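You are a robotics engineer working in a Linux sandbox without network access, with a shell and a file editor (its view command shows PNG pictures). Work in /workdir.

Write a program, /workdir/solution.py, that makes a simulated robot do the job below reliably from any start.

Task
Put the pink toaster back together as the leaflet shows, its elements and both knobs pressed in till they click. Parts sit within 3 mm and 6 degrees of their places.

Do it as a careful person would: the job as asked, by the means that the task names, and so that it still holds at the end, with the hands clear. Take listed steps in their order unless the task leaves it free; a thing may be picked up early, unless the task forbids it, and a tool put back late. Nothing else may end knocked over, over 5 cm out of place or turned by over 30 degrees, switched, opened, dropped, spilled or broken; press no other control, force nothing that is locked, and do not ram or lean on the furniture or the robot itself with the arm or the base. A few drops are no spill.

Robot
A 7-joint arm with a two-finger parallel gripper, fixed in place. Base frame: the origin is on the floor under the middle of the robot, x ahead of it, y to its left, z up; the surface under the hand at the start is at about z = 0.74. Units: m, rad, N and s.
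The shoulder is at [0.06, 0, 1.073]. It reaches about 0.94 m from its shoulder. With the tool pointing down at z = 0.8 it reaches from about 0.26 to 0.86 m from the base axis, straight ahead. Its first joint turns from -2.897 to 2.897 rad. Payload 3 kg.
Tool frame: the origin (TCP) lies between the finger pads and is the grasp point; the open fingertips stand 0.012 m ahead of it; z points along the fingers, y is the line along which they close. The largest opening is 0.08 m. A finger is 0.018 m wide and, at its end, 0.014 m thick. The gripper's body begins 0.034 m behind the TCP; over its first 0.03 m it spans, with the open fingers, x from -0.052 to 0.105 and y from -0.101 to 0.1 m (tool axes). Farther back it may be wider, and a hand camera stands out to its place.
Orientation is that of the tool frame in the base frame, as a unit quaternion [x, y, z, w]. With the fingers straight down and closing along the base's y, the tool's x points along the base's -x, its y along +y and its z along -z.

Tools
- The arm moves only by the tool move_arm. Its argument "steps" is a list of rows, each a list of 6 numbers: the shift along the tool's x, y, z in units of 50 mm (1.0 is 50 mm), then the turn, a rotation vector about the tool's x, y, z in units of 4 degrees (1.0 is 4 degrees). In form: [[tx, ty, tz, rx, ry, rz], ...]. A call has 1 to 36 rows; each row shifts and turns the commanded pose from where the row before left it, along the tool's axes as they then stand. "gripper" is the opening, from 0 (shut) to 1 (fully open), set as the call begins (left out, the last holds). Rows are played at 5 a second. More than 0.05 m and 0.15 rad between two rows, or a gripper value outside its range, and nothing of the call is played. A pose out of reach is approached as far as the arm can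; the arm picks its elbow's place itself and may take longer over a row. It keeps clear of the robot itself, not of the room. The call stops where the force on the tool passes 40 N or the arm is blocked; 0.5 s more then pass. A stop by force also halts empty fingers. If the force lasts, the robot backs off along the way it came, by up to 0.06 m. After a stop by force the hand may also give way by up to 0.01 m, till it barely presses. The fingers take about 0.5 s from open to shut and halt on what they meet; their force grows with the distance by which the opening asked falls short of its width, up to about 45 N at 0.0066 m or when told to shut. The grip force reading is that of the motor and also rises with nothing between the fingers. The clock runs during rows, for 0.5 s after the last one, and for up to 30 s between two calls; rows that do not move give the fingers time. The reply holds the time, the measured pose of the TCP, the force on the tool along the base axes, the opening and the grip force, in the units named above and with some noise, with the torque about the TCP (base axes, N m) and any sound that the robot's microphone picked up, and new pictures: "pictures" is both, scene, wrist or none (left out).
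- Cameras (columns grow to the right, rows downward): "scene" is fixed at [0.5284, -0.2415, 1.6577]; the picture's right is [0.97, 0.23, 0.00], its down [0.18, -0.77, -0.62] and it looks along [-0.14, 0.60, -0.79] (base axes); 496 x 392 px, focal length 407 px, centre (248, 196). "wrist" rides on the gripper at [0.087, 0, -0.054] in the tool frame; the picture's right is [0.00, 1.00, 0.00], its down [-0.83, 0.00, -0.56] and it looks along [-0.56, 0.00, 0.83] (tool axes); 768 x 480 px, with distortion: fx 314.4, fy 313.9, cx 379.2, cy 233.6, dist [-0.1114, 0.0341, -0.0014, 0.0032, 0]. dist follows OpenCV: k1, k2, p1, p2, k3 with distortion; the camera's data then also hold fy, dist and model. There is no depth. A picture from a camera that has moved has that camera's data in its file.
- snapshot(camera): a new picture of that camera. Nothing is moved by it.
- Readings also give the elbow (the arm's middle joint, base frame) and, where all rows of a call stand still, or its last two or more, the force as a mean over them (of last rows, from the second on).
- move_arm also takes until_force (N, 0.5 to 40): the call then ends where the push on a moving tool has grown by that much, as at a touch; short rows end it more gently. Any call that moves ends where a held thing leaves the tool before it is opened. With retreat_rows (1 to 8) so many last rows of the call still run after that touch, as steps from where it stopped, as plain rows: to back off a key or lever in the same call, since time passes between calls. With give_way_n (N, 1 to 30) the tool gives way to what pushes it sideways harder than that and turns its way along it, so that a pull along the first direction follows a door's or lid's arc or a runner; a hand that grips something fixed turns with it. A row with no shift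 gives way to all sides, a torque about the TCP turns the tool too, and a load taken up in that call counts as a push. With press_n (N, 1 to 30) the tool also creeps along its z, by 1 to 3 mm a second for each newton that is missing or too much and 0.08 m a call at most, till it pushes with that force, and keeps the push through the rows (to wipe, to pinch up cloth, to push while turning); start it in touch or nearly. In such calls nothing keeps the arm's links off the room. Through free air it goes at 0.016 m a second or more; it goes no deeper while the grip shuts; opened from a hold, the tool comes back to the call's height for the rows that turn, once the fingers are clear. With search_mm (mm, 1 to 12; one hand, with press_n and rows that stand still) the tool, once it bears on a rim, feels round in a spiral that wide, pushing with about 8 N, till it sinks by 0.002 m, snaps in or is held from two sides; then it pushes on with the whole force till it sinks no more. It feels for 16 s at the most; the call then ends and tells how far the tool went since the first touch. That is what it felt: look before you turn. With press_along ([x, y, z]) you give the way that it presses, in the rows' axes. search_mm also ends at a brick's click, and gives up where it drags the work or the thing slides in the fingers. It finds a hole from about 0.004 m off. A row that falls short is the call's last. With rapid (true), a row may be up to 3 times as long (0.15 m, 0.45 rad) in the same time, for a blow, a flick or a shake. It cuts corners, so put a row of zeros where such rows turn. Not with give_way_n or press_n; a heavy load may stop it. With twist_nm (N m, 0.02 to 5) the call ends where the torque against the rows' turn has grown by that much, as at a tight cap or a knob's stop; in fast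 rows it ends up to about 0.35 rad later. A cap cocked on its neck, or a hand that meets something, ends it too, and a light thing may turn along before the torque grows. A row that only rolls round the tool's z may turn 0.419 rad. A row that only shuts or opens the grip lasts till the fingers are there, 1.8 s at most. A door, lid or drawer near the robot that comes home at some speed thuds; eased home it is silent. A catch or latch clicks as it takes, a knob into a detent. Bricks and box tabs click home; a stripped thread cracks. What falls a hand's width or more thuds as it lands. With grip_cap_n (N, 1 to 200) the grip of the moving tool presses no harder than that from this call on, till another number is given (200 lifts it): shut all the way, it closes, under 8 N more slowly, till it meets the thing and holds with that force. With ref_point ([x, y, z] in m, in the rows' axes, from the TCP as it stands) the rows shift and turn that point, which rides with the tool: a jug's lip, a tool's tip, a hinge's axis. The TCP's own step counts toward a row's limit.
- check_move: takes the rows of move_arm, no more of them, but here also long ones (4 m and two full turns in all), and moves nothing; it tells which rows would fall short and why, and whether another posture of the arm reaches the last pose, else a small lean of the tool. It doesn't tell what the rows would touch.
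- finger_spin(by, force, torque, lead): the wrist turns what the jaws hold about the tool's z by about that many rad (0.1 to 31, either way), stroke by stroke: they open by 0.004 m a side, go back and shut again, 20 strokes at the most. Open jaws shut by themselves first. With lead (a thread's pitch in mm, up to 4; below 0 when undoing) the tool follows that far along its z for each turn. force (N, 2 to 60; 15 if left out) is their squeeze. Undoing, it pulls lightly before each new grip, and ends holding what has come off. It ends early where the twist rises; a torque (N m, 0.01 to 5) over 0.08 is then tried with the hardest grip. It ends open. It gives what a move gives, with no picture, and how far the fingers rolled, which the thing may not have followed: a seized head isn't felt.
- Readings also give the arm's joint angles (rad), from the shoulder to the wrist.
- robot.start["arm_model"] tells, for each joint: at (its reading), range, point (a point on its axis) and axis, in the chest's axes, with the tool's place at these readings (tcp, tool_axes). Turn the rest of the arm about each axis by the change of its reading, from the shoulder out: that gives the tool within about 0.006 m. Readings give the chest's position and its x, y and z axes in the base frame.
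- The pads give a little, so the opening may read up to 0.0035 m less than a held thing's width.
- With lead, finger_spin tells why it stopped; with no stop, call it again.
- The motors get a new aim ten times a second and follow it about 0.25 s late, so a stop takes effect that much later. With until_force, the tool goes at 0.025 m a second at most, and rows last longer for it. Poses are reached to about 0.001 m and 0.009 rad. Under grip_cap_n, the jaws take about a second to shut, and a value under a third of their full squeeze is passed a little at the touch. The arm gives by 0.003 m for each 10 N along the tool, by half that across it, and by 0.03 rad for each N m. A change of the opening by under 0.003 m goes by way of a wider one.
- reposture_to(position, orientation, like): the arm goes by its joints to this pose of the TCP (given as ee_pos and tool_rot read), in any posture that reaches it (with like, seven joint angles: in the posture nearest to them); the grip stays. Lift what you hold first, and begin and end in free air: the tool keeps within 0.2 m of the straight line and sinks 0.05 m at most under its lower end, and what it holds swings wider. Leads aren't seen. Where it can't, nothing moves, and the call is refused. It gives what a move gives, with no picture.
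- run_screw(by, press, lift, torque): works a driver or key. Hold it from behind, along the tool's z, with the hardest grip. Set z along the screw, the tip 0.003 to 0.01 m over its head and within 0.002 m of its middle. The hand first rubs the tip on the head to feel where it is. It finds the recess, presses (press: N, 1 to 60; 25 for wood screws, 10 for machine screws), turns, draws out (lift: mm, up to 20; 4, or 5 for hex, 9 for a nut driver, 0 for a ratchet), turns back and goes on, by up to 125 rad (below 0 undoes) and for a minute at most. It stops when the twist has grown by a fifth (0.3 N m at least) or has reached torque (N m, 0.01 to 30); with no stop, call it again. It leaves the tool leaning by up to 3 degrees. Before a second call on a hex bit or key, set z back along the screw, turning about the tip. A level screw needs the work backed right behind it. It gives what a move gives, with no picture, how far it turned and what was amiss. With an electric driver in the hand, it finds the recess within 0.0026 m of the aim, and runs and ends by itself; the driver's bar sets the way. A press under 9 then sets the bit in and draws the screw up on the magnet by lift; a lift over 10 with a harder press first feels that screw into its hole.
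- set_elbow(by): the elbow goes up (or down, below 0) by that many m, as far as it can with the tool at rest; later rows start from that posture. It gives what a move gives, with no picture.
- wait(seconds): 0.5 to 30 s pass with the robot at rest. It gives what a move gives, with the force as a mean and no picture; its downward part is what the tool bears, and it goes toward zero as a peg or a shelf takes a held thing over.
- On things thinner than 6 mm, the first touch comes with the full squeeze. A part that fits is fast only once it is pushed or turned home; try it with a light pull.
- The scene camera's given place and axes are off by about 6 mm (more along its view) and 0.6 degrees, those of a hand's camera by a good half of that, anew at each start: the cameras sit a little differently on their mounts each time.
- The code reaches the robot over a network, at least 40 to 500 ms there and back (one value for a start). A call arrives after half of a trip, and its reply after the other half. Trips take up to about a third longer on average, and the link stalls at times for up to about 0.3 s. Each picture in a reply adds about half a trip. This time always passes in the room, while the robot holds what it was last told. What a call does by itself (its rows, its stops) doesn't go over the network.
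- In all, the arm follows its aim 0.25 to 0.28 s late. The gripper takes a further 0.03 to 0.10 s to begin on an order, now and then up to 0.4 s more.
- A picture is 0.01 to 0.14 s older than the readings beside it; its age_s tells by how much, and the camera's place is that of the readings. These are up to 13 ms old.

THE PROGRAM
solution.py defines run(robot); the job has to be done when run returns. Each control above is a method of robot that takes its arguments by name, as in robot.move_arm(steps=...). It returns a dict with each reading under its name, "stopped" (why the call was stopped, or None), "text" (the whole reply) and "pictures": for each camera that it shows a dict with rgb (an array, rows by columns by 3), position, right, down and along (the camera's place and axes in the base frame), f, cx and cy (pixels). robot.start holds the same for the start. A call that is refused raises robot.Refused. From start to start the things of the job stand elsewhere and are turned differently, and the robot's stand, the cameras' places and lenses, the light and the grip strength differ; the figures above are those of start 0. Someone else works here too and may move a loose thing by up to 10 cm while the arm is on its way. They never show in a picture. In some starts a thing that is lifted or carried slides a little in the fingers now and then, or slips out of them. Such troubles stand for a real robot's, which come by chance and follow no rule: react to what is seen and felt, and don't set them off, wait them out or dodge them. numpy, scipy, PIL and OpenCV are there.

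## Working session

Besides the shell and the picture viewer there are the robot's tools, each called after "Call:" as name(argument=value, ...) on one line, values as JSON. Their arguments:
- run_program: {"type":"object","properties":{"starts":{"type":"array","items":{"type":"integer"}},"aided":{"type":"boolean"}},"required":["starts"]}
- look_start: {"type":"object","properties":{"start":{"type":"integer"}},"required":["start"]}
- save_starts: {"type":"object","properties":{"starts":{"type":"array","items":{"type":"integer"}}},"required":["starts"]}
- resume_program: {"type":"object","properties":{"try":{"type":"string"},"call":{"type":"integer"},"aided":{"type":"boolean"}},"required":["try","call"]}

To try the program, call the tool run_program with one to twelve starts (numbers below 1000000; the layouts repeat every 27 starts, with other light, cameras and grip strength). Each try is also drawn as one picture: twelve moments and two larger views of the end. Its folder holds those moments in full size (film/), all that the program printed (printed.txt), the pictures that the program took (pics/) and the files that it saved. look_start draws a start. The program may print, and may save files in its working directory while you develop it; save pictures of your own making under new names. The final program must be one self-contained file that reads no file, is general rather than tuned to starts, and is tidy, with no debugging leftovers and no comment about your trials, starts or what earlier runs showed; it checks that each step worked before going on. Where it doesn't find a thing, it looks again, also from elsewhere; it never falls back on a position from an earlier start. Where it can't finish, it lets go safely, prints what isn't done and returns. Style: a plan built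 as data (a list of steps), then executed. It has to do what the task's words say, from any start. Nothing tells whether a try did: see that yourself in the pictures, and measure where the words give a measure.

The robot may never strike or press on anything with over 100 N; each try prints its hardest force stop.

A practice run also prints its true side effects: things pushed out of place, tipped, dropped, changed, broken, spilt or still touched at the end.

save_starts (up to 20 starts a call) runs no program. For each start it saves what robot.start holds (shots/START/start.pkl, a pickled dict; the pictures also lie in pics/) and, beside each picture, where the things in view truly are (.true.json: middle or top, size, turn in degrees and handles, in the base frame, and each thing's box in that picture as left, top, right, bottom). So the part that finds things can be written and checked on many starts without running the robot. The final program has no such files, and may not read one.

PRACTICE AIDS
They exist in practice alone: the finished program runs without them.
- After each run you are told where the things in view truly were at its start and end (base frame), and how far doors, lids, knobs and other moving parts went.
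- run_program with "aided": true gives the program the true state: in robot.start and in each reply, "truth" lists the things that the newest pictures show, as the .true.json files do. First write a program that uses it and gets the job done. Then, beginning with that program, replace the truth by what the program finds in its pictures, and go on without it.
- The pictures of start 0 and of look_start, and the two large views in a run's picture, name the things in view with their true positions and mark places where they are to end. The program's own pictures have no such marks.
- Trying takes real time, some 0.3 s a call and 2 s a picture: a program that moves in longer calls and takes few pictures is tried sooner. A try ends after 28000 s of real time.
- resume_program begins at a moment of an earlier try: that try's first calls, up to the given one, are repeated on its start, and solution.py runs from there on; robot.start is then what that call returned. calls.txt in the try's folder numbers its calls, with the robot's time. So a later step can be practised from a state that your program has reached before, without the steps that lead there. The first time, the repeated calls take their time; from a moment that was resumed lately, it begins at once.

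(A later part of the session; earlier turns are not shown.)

```bash
cd /workdir; ls; ls p d src runs | head -80; cat build.sh; cat p/a_geo.py p/b_shapes.py
```

```text
build.sh
cal2.npy
cal2.pkl
d
dv.py
fitdim.py
geo.py
m1.py
m2.py
o1.txt
o2.txt
p
pics
runs
shots
solution.py
src
start0
t1.py
t2.py
t3.py
t4.py
t5.py
t6.py
t7.py
t8.py
tab.py
v
vw.py
d:
spy.py
x1.py
x2.py

p:
a_geo.py
b_shapes.py
c_eyes.py
d_arm.py

runs:
003_start22
004_start2
005_start2
006_start2
007_start2
008_start2
009_start2
010_start20
011_start47
012_start122
012_start151
012_start181
012_start211
012_start225
012_start27
012_start55
012_start87

src:
e1.py
e2.py
e3.py
e4.py
e5.py
e6.py
x2.py
x_lib.py
#!/bin/sh
cd /workdir; cat p/*.py "$@" > solution.py
"""Puts the pink toaster together in the order of its leaflet.

Lengths are in mm and angles in degrees. Once the toaster's base is found, all
poses are 4 x 4 matrices in its frame: x toward the lever, y toward the back,
z up from the board that it stands on.
"""
import itertools
from dataclasses import dataclass, field

import cv2
import numpy as np
from numpy.linalg import inv, norm
from scipy import fft
from scipy.spatial.transform import Rotation


# ---------------------------------------------------------------- geometry

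def shift(x=0.0, y=0.0, z=0.0):
    pose = np.eye(4)
    pose[:3, 3] = x, y, z
    return pose


def turn(axis, degrees):
    pose = np.eye(4)
    pose[:3, :3] = Rotation.from_euler(axis, degrees, degrees=True).as_matrix()
    return pose


def twist(six):
    """The pose for a shift and a rotation vector in radians."""
    pose = shift(*six[:3])
    pose[:3, :3] = Rotation.from_rotvec(six[3:]).as_matrix()
    return pose


def untwist(pose):
    return np.r_[pose[:3, 3], Rotation.from_matrix(pose[:3, :3]).as_rotvec()]


def apply(pose, points):
    return np.asarray(points, float) @ pose[:3, :3].T + pose[:3, 3]


def unit(vectors):
    return vectors / (norm(vectors, axis=-1, keepdims=True) + 1e-9)


def angle(a, b):
    return np.degrees(np.arccos(np.clip(unit(np.asarray(a, float)) @ unit(np.asarray(b, float)), -1, 1)))


def wrap(degrees):
    return (degrees + 180) % 360 - 180


def yaw_of(pose):
    return np.degrees(np.arctan2(pose[1, 0], pose[0, 0]))


def hand_at(point, heading, lean=0.0):
    """A tool pose. The camera faces the heading; a lean tips the fingers that way."""
    return shift(*point) @ turn('z', heading) @ turn('y', 180 - lean)


# ------------------------------------------------------------------ shapes
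# A solid is a row (x0, x1, y0, y1, z0, z1, radius of its upright edges).
# An edge sample is a row (point, direction, radius, polarity). With a radius it lies on the
# outline of a rod; polarity 1 says that the left side is the brighter, seen from above.

def box(x0, x1, y0, y1, z0, z1, radius=0.0):
    return x0, x1, y0, y1, z0, z1, radius


def post(x, y, radius, z0, z1):
    return box(x - radius, x + radius, y - radius, y + radius, z0, z1, radius)


def line(a, b, polarity=0, radius=0.0, spacing=4.0):
    a, b = np.array(a, float), np.array(b, float)
    count = max(1, round(norm(b - a) / spacing))
    return [(*(a + (b - a) * (i + .5) / count), *unit(b - a), radius, polarity) for i in range(count)]


def rod(a, b, radius, spacing=4.0):
    return line(a, b, 0, radius, spacing) + line(b, a, 0, radius, spacing)


def loop(x0, x1, y0, y1, z, polarity=0, radius=0.0, spacing=4.0):
    """A level rectangle with rounded corners; polarity 1 is bright inside."""
    samples = []
    centres = [(x1 - radius, y0 + radius), (x1 - radius, y1 - radius),
               (x0 + radius, y1 - radius), (x0 + radius, y0 + radius)]
    pieces = round(radius * np.pi / 2 / spacing)
    for k, (x, y) in enumerate(centres):
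        for i in range(pieces):
            a = np.pi / 2 * (k - 1 + (i + .5) / pieces)
            samples.append((x + radius * np.cos(a), y + radius * np.sin(a), z, -np.sin(a), np.cos(a), 0, 0, polarity))
        out = radius * np.array([np.cos(np.pi / 2 * k), np.sin(np.pi / 2 * k)])
        a, b = centres[k] + out, centres[(k + 1) % 4] + out
        if norm(b - a) > 1:
            samples += line((*a, z), (*b, z), polarity, spacing=min(spacing, norm(b - a) / 2))
    return samples


def ring(x, y, z, radius, polarity=0):
    return loop(x - radius, x + radius, y - radius, y + radius, z, polarity, radius, min(2.5, radius / 2))


def box_edges(x0, x1, y0, y1, z0, z1, radius=0.0):
    corners = list(itertools.product((x0, x1), (y0, y1), (z0, z1)))
    pairs = [(a, b) for a, b in itertools.combinations(corners, 2) if np.count_nonzero(np.subtract(a, b)) == 1]
    return [sample for a, b in pairs if norm(np.subtract(a, b)) > 5 for sample in line(a, b)]


def corners_of(solid):
    return np.array(list(itertools.product(solid[0:2], solid[2:4], solid[4:6])), float)


class Shape:
    """Solids for clearance and hiding, sharp edges for fitting, rough ones for searching."""

    def __init__(self, name, solids, edges=(), rough=()):
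        self.name = name
        self.solids = np.array(solids, float)
        self.edges = np.array(edges, float).reshape(-1, 8)
        self.all_edges = np.array([*edges, *rough], float).reshape(-1, 8)
        self.low, self.high = self.solids[:, 0:6:2].min(0), self.solids[:, 1:6:2].max(0)
        self.middle = (self.low + self.high) / 2

    def distance(self, points):
        """From each point to the nearest solid; below zero inside."""
        low, high, radius = self.solids[:, 0:6:2], self.solids[:, 1:6:2], self.solids[:, 6]
        out = np.abs(points[:, None] - (low + high) / 2) - (high - low) / 2
        x, y, z = out[..., 0] + radius, out[..., 1] + radius, out[..., 2]
        side = np.hypot(np.maximum(x, 0), np.maximum(y, 0)) + np.minimum(np.maximum(x, y), 0) - radius
        return (np.hypot(np.maximum(side, 0), np.maximum(z, 0)) + np.minimum(np.maximum(side, z), 0)).min(1)

    def hides(self, points, eye):
        """Which of the points a solid hides from the eye."""
        inset = .3 + .3 * self.solids[:, 6:] * (1, 1, 0)
        ray = (eye - points + 1e-6)[:, None]
        a = (self.solids[:, 0:6:2] + inset - points[:, None]) / ray
        b = (self.solids[:, 1:6:2] - inset - points[:, None]) / ray
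        return (np.minimum(a, b).max(2).clip(0) < np.maximum(a, b).min(2).clip(None, 1)).any(1)


BOARD_HEIGHT = 752.0
TABLE_Z, BASE_Z, PLATE_Z = -12.0, 30.0, 38.0
ROD_X, ROD_Y, ROD_TOP = 101.5, 21.0, 116.0
SHAFT = (-110.6, -21.8)

BASE = Shape(
    'base',
    [box(-138, 138, -67.5, 67.5, 0, BASE_Z, 24), box(-76.5, 123.5, -53, 53, BASE_Z, PLATE_Z, 18),
     box(-32, 79, -81, -65, 0, 7), post(*SHAFT, 3, BASE_Z, 41),
     *(post(ROD_X, y, 3, PLATE_Z, ROD_TOP) for y in (-ROD_Y, ROD_Y))],
    [*(s for y in (-33, -9, 9, 33) for s in loop(-47, 78.3, y - 1.95, y + 1.95, PLATE_Z, -1)),
     *(s for y in (-42, 0, 42) for s in loop(-13.5, 37, y - 1.85, y + 1.85, PLATE_Z, -1)),
     *(s for y in (-ROD_Y, ROD_Y) for s in rod((ROD_X, y, 42), (ROD_X, y, 112), 3))],
    loop(-137.5, 137.5, -67, 67, 28, -1, 24) + loop(-76, 123, -52.5, 52.5, 37, 1, 18))

SPRING = Shape('spring', [post(0, 0, 7.5, 0, 30)],
               ring(0, 0, 1, 7.4) + ring(0, 0, 29, 7.4) + rod((0, 0, 1), (0, 0, 29), 7.2, 2.5))

KNOB = Shape('knob', [post(0, 0, 13, 0, 17), post(0, 0, 10.5, 17, 20)],
             ring(0, 0, 0, 13) + ring(0, 0, 0, 3.5) + ring(0, 0, 17, 13) + ring(0, 0, 20, 10.3)
             + rod((0, 0, 0), (0, 0, 17), 13, 2.5))

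DIAL = Shape('dial', [post(0, 0, 17, 0, 16), post(0, 0, 14, 16, 18)],
             ring(0, 0, 0, 16.8) + ring(0, 0, 0, 3.5) + ring(0, 0, 18, 14, 1) + rod((0, 0, 0), (0, 0, 16), 16.8, 2.5))

CARRIAGE = Shape(
    'carriage',
    [box(-10, 10, -31, 31, 0, 20), box(10, 62, -4.5, 4.5, 8, 14), post(55, 0, 3, 14, 26),
     box(-138, -10, -27, -15, 1.5, 4.7), box(-138, -10, 15, 27, 1.5, 4.7)],
    [*box_edges(-10, 10, -31, 31, 0, 20), *box_edges(10, 62, -4.5, 4.5, 8, 14),
     *ring(0, -ROD_Y, 20, 3.75, -1), *ring(0, ROD_Y, 20, 3.75, -1),
     *(s for y in (-ROD_Y, ROD_Y) for x in np.arange(-136, -12, 12.)
       for s in loop(x - 2, x + 2, y - 6, y + 6, 4.75, spacing=8))])

GUARD_FRAME = [box(-61.7, 61.7, -13.25, -10.75, 67.5, 76), box(-61.7, 61.7, 10.75, 13.25, 67.5, 76),
               box(-61.7, -59.2, -10.75, 10.75, 67.5, 76), box(59.2, 61.7, -10.75, 10.75, 67.5, 76),
               box(-61, 61, -13.2, -10.8, 0, 10.5), box(-61, 61, 10.8, 13.2, 0, 10.5)]
GUARD_WIRES = list(itertools.product(np.linspace(-60.3, 60.3, 9), (-12, 12)))
GUARD = Shape(
    'guard', GUARD_FRAME + [post(x, y, .8, 10.5, 67.5) for x, y in GUARD_WIRES],
    [*(s for solid in GUARD_FRAME for s in box_edges(*solid)),
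     *(s for x, y in GUARD_WIRES for s in rod((x, y, 14), (x, y, 65), .8, 10))])

ELEMENT = Shape(
    'element', [box(-70, 70, -1.5, 1.5, 15.5, 99), box(-24, 24, -1.5, 1.5, 0, 15.5)],
    [*box_edges(-70, 70, -1.5, 1.5, 15.5, 99),
     *(s for z in np.linspace(25.5, 79, 9) for y in (-1.5, 1.5) for s in rod((-68, y, z), (68, y, z), .6, 24))])

SHELL = Shape(
    'shell', [box(-105, 105, -57.5, 57.5, 0, 118, 25), box(-98, 98, -50, 50, 118, 130, 20)],
    [*loop(-76.05, 60.25, -34, -8, 130), *loop(-76.05, 60.25, 8, 34, 130), *loop(-89.7, 89.7, -42, 42, 130, 0, 15)],
    loop(-105, 105, -57.5, 57.5, 0, 0, 25))

TRAY = Shape(
    'tray', [box(-50.5, 50.5, 0, 110, 0, 6.5), box(-50.5, -48, 0, 105, 0, 13), box(48, 50.5, 0, 105, 0, 13),
             box(-48, 48, 107.5, 110, 0, 13), box(-54, 54, -2.5, 0, 0, 19.5), box(-18, 18, -19.5, -2.5, 3, 19.5)],
    [*(s for x in (-50.5, -48, 48, 50.5) for s in line((x, 0, 13), (x, 105, 13))),
     *(s for y in (107.5, 110) for s in line((-48, y, 13), (48, y, 13))),
     *loop(-48, 48, 0, 107.5, 6.5), *box_edges(-54, 54, -2.5, 0, 0, 19.5), *loop(-18, 18, -19.5, -2.5, 19, 1, 3)])
```

```bash
cd /workdir; cat p/c_eyes.py p/d_arm.py
```

```text
# ------------------------------------------------------------------ seeing

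def finger_solids(opening):
    half = opening / 2
    one = [box(-9, 9, half, half + 14.5, -9, 12.4), box(-9.5, 9.5, half + 3, half + 21, -19, -9),
           box(-11, 11, half + 3, half + 27, -40, -19)]
    return one + [box(x0, x1, -y1, -y0, z0, z1) for x0, x1, y0, y1, z0, z1, _ in one]


def camera_pose(picture):
    pose = shift(*np.multiply(picture['position'], 1e3))
    axes = np.transpose([picture['right'], picture['down'], picture['along']])
    pose[:3, :3] = Rotation.from_matrix(axes).as_matrix()
    return pose


def sample(image, pixels):
    return cv2.remap(image, pixels.astype(np.float32), None, cv2.INTER_LINEAR)


def slopes(image):
    return [cv2.Scharr(image, -1, *order, scale=1 / 32) for order in ((1, 0), (0, 1))]


def sureness(slope, knee=.04):
    return slope ** 2 / (slope ** 2 + knee ** 2)


class View:
    """A picture, freed of distortion, as log colour, with its camera's pose."""

    def __init__(self, picture, pose):
        self.pose = pose
        height, width = picture['rgb'].shape[:2]
        f, cx, cy = picture['f'], picture['cx'], picture['cy']
        lens = np.array([[f, 0, cx], [0, picture.get('fy', f), cy], [0, 0, 1.]])
        self.lens = np.array([[f, 0, cx + 40], [0, f, cy + 26], [0, 0, 1.]])
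        u, v = cv2.initUndistortRectifyMap(lens, np.array(picture.get('dist', [0] * 5), float), None,
                                           self.lens, (width + 80, height + 52), cv2.CV_32FC1)
        flat = cv2.remap(picture['rgb'].astype(np.float32), u, v, cv2.INTER_CUBIC, borderMode=cv2.BORDER_REPLICATE)
        self.image = np.log(cv2.GaussianBlur(flat, (0, 0), .6).clip(0) + 20)
        self.slopes = slopes(self.image)
        self.usable = ((u > 2) & (u < width - 3) & (v > 2) & (v < height - 3)).astype(np.float32)

    def project(self, points):
        local = apply(inv(self.pose), points) @ self.lens.T
        return local[..., :2] / np.maximum(local[..., 2:], 1)

    def sees(self, points):
        ahead = apply(inv(self.pose), points)[:, 2] > 15
        return ahead & (sample(self.usable, self.project(points)[None].clip(-9, 9999))[0] > .9)

    def blank(self, solids, pose, margin=7):
        """Marks what the solids cover as unusable."""
        for solid in solids:
            hull = cv2.convexHull(self.project(apply(pose, corners_of(solid))).clip(-9999, 9999).astype(np.int32))
            cv2.fillConvexPoly(self.usable, hull, 0)
            cv2.polylines(self.usable, [hull], True, 0, 2 * margin)

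    def from_above(self, corner, cell, size):
        """The picture laid on the level plane through the corner, and how much each cell of it tells."""
        to_camera = inv(self.pose)[:3]
        warp = self.lens @ np.c_[to_camera[:, :2] * cell, to_camera @ (*corner, 1)]
        flags = cv2.INTER_LINEAR | cv2.WARP_INVERSE_MAP
        columns, rows = np.arange(size[0]), np.arange(size[1])[:, None]
        ahead = warp[2, 0] * columns + warp[2, 1] * rows + warp[2, 2] > 15
        x, y, z = self.pose[:3, 3] - corner
        steep = z ** 2 / (z ** 2 + (columns * cell - x) ** 2 + (rows * cell - y) ** 2)
        return (cv2.warpPerspective(self.image, warp, size, flags=flags, borderMode=cv2.BORDER_REPLICATE),
                cv2.warpPerspective(self.usable, warp, size, flags=flags) * (ahead * steep ** 2).astype(np.float32))


def edge_planes(views, corner, cell, size):
    """The edges that the views agree on in a level plane, as complex directions, with and without sign."""
    signed, unsigned, seen = 0, 0, 0
    for view in views:
        image, weight = view.from_above(corner, cell, size)
        if weight.max() < .05:
            continue
        across, down = slopes(image)
        slope = across + 1j * down
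        grey, double = slope.mean(2), (slope ** 2).mean(2)
        signed = signed + weight * grey * sureness(np.abs(grey)) / (np.abs(grey) + 1e-6)
        unsigned = unsigned + weight * double * sureness(np.abs(double) ** .5) / (np.abs(double) + 1e-9)
        seen = seen + weight
    return [np.broadcast_to(plane / (seen + .3), size[::-1]).astype(np.complex64) for plane in (signed, unsigned)]


def search(shape, views, rest, area, period=360, cell=1.5, keep=4):
    """The likeliest poses within the area of a shape that rests as given, by its level edges."""
    edges = shape.all_edges
    points, along = apply(rest, edges[:, :3]), edges[:, 3:6] @ rest[:3, :3].T
    side = np.cross(along, (0, 0, 1))
    points += edges[:, 6:7] * side
    covered = [shape.hides(apply(inv(rest), points + s * side), apply(inv(rest), (0, 0, 1e5))) for s in (-.6, .6)]
    used = (np.abs(along[:, 2]) < .3) & ~covered[0] & ~covered[1]
    points, along, polarity = points[used], along[used], edges[used, 7]
    middle = (points[:, :2].min(0) + points[:, :2].max(0)) / 2
    place, left = (points[:, :2] - middle) @ (1, 1j), along[:, :2] @ (1j, -1)
    radius = np.abs(place).max()
    low, high = np.array(area[0::2], float), np.array(area[1::2], float)
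    corner = low - radius
    size = tuple(fft.next_fast_len(int(n) + 2) for n in (high - low + 2 * radius) / cell)
    levels, layers = np.round(points[:, 2] / (3 * cell)), []
    for level in np.unique(levels):
        if np.mean(levels == level) > .08:
            planes = edge_planes(views, (*corner, points[levels == level, 2].mean()), cell, size)
            for order, chosen in ((1, polarity != 0), (2, polarity == 0)):
                if (chosen & (levels == level)).any():
                    layers.append((fft.fft2(planes[order - 1]), order, chosen & (levels == level)))
    best, best_yaw = np.full(size[::-1], -np.inf, np.float32), np.zeros(size[::-1])
    for yaw in np.arange(0, period, np.degrees(1.5 * cell / radius)):
        spin, total = np.exp(1j * np.radians(yaw)), 0
        for spectrum, order, chosen in layers:
            at = place[chosen] * spin / cell
            pattern = np.zeros(size[::-1], np.complex64)
            np.add.at(pattern, (np.rint(at.imag).astype(int), np.rint(at.real).astype(int)),
                      (left[chosen] * spin) ** order * (polarity[chosen] if order == 1 else 1))
            total = total + spectrum * fft.fft2(pattern).conj()
        score = cv2.GaussianBlur(np.ascontiguousarray(fft.ifft2(total).real), (0, 0), .6)
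        best_yaw[score > best] = yaw
        best = np.maximum(best, score)
    first, last = int(radius / cell), ((high - corner) / cell).astype(int) + 1
    best, best_yaw = (plane[first:last[1], first:last[0]].copy() for plane in (best, best_yaw))
    poses = []
    for _ in range(keep):
        row, column = np.unravel_index(best.argmax(), best.shape)
        centre = corner + cell * np.array([first + column, first + row])
        poses.append(shift(*centre) @ turn('z', best_yaw[row, column]) @ shift(*-middle) @ rest)
        cv2.circle(best, (int(column), int(row)), 5, -np.inf, -1)
    return poses


def match(view, shape, pose, window, others=()):
    """Pairs the shape's visible edge samples with edges of the picture.

    Gives the samples' points, the picture's edges as planes through the lens, and their strengths.
    """
    edges = shape.all_edges if window > 2.5 else shape.edges
    eye = apply(inv(pose), view.pose[:3, 3])
    own = edges[:, :3] + edges[:, 6:7] * unit(np.cross(edges[:, 3:6], eye - edges[:, :3]))
    points = apply(pose, own)
    seen = view.sees(points) & ~shape.hides(own, eye)
    seen &= norm(np.cross(edges[:, 3:6], unit(eye - own)), axis=1) > .25
    for other, place in others:
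        seen[seen] = ~other.hides(apply(inv(place), points[seen]), apply(inv(place), view.pose[:3, 3]))
    if not seen.any():
        return np.zeros((0, 3)), np.zeros((0, 3)), np.zeros(0)
    edges, own, points = edges[seen], own[seen], points[seen]
    pixels = view.project(points)
    along = unit(view.project(points + edges[:, 3:6] @ pose[:3, :3].T) - pixels)
    left = np.c_[along[:, 1], -along[:, 0]]
    steps = np.arange(-round(4 * window) - 2, round(4 * window) + 3) / 2
    across, down = (sample(s, pixels[:, None] + steps[:, None] * left[:, None]) for s in view.slopes)
    normal = across * left[:, 0, None, None] + down * left[:, 1, None, None]
    slope = np.where(edges[:, 7:], (edges[:, 7:] * normal.mean(2)).clip(0), (normal ** 2).mean(2) ** .5)
    strength = sureness(slope) * ((normal ** 2).sum(2) / ((across ** 2 + down ** 2).sum(2) + 1e-9)) ** 2
    peak = (slope[:, 1:-1] >= slope[:, :-2]) & (slope[:, 1:-1] > slope[:, 2:])
    merit = peak * strength[:, 1:-1] * np.exp(-.5 * (steps[1:-1] / window) ** 2)
    rows, k = np.arange(len(own)), merit.argmax(1) + 1
    before, top, after = (slope[rows, k + i] for i in (-1, 0, 1))
    offset = steps[k] + (.25 * (after - before) / (2 * top - before - after + 1e-9)).clip(-.5, .5)
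    planes = np.c_[left, -(left * pixels).sum(1) - offset] @ view.lens
    return own, planes, strength[rows, k] * peak[rows, k - 1]


def misfit(pose, points, planes):
    """Pixel distances of the matches with the shape so posed before the camera, and how
    they change with a twist of the shape and with one of the camera."""
    local = apply(pose, points)
    distance = (planes * local).sum(1) / local[:, 2]
    pull = (planes - distance[:, None] * (0, 0, 1)) / local[:, 2:]
    own = pull @ pose[:3, :3]
    return distance, np.c_[own, np.cross(points, own)], -np.c_[pull, np.cross(local, pull)]


def solve(distance, change, strength, window, offset, freedom):
    """One robust least-squares step; the freedom is how far each unknown may stray."""
    weighted = change.T * strength / (1 + (distance / (.6 * window)) ** 2) / (4 * window ** 2)
    stiffness = 1 / np.square(freedom)
    return -np.linalg.solve(weighted @ change + np.diag(stiffness), weighted @ distance + stiffness * offset)


def agreement(distance, strength):
    return float((strength * np.exp(-.5 * (distance / .8) ** 2)).sum() / (len(distance) + 10))


def refine(shape, views, guess, freedom, windows=(4, 3, 2, 1.5, 1, 1), others=()):
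    """The shape's pose near the guess, and the share of its edges that the pictures show there."""
    pose, freedom = guess, np.r_[freedom[:3], np.radians(freedom[3:])]
    for window in windows:
        matches = [match(view, shape, pose, window, others) for view in views]
        strength = np.concatenate([m[2] for m in matches])
        for _ in range(3):
            terms = [misfit(inv(view.pose) @ pose, *m[:2]) for view, m in zip(views, matches)]
            distance, change = (np.concatenate([t[i] for t in terms]) for i in (0, 1))
            pose = pose @ twist(solve(distance, change, strength, window, untwist(inv(guess) @ pose), freedom))
    return pose, agreement(distance, strength)


def calibrate(views, poses):
    """The base's pose and the hand camera's mounting error, from the base as each view has it."""
    given, base, mount = [view.pose for view in views], poses[0], np.eye(4)
    freedom = np.r_[[50] * 3, [.1] * 3, [8] * 3, [.02] * 3]
    for window in (8, 1.5, 1, 1):
        matches = [match(view, BASE, pose, min(window, 1.5)) for view, pose in zip(views, poses)]
        strength = np.concatenate([m[2] for m in matches])
        for _ in range(5):
            terms = [misfit(inv(camera @ mount) @ base, *m[:2]) for camera, m in zip(given, matches)]
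            distance, *changes = (np.concatenate([t[i] for t in terms]) for i in (0, 1, 2))
            step = solve(distance, np.hstack(changes), strength, window, np.r_[np.zeros(6), untwist(mount)], freedom)
            base, mount = base @ twist(step[:6]), mount @ twist(step[6:])
        for view, camera in zip(views, given):
            view.pose = camera @ mount
        poses = [base] * len(views)
    return base, mount, agreement(distance, strength)


# ------------------------------------------------------------------ moving

SHOULDER = (60, 0, 1073)
WRIST_MIDDLE = 45


class Setback(Exception):
    """A step did not work out; the message tells how."""


def rows_between(poses, step, turn_step):
    """Rows of move_arm that lead through the poses in straight lines."""
    rows = []
    for start, end in zip(poses, poses[1:]):
        way = untwist(inv(start) @ end)
        count = int(max(1, np.ceil(norm(way[:3]) / step), np.ceil(np.degrees(norm(way[3:])) / turn_step)))
        for i in range(count):
            along = Rotation.from_rotvec(-way[3:] * i / count).apply(way[:3])
            rows.append([float(v) for v in np.r_[along / 50, np.degrees(way[3:]) / 4] / count])
    return rows


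class Arm:
    """The robot's controls, in the working frame. The aim is the commanded pose."""

    def __init__(self, robot):
        self.robot, self.reply = robot, robot.start
        self.frame, self.mount = np.eye(4), np.eye(4)
        self.aim = self.pose
        self.lens = inv(self.pose) @ camera_pose(robot.start['pictures']['wrist'])
        self.heard = ''

    @property
    def pose(self):
        pose = shift(*np.multiply(self.reply['ee_pos'], 1e3))
        pose[:3, :3] = Rotation.from_quat(self.reply['tool_rot']).as_matrix()
        return inv(self.frame) @ pose

    @property
    def opening(self):
        return self.reply['gripper_width'] * 1e3

    @property
    def force(self):
        return np.array(self.reply.get('mean force', self.reply['contact_force'])) @ self.frame[:3, :3]

    def work_in(self, frame):
        self.aim = inv(frame) @ self.frame @ self.aim
        self.frame = frame

    def move(self, *poses, step=40, turn_step=7.5, rest=0, opening=None, **options):
        """Goes through the poses and tells why it stopped short, if it did."""
        rows = rows_between([self.aim, *poses], step, turn_step) + [[0] * 6] * rest
        if opening is not None:
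            options['gripper'] = float(np.clip(opening / 80, 0, 1))
        for first in range(0, len(rows), 36):
            self.reply = self.robot.move_arm(steps=rows[first:first + 36], **options)
            self.heard += self.reply.get('heard', '')
            if self.reply['stopped'] or 'press_n' in options:
                self.aim = self.pose
                return self.reply['stopped']
        self.aim = poses[-1] if poses else self.aim
        if norm(self.force) < 2:
            self.aim = self.aim @ twist(.3 * untwist(inv(self.aim) @ self.pose))
        return None

    def grip(self, opening, **options):
        self.move(rest=3, opening=opening, **options)

    def reaches(self, *poses):
        rows = rows_between([self.aim, *poses], 1000, 90)
        return not self.robot.check_move(steps=rows).get('would fall short')

    def look(self):
        picture = self.robot.snapshot(camera='wrist')['pictures']['wrist']
        view = View(picture, inv(self.frame) @ camera_pose(picture) @ self.mount)
        view.blank(finger_solids(self.opening), self.pose)
        return view

    def bearing(self, pose):
        """The direction from the shoulder to the tool."""
        return np.degrees(np.arctan2(*(pose[:3, 3] - apply(inv(self.frame), SHOULDER))[1::-1]))

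    def heading(self, pose):
        """Where the camera faces, counted so that the wrist's stop lies at both ends of the scale."""
        middle = self.bearing(pose) + WRIST_MIDDLE
        return middle + wrap(np.degrees(np.arctan2(-pose[0, 1], pose[1, 1])) - middle)

    def sweep(self, start, end):
        """Poses from start to end that turn the wrist the way it can go."""
        headings = self.heading(start), self.heading(end)
        first, last = (turn('z', -h) @ shift(*-pose[:3, 3]) @ pose for h, pose in zip(headings, (start, end)))
        tilt = untwist(inv(first) @ last)
        count = 1 + int(abs(headings[1] - headings[0]) // 60)
        return [shift(*(start[:3, 3] + share * (end[:3, 3] - start[:3, 3])))
                @ turn('z', headings[0] + share * (headings[1] - headings[0])) @ first @ twist(share * tilt)
                for share in np.arange(1, count + 1) / count]

    def facing(self, target, distance, heading, elevation):
        """The tool pose from which the camera looks down at the target."""
        pose = hand_at((0, 0, 0), heading, 56 - elevation)
        camera = pose @ self.lens
        return shift(*(target - camera[:3, 3] - distance * camera[:3, 2])) @ pose
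```

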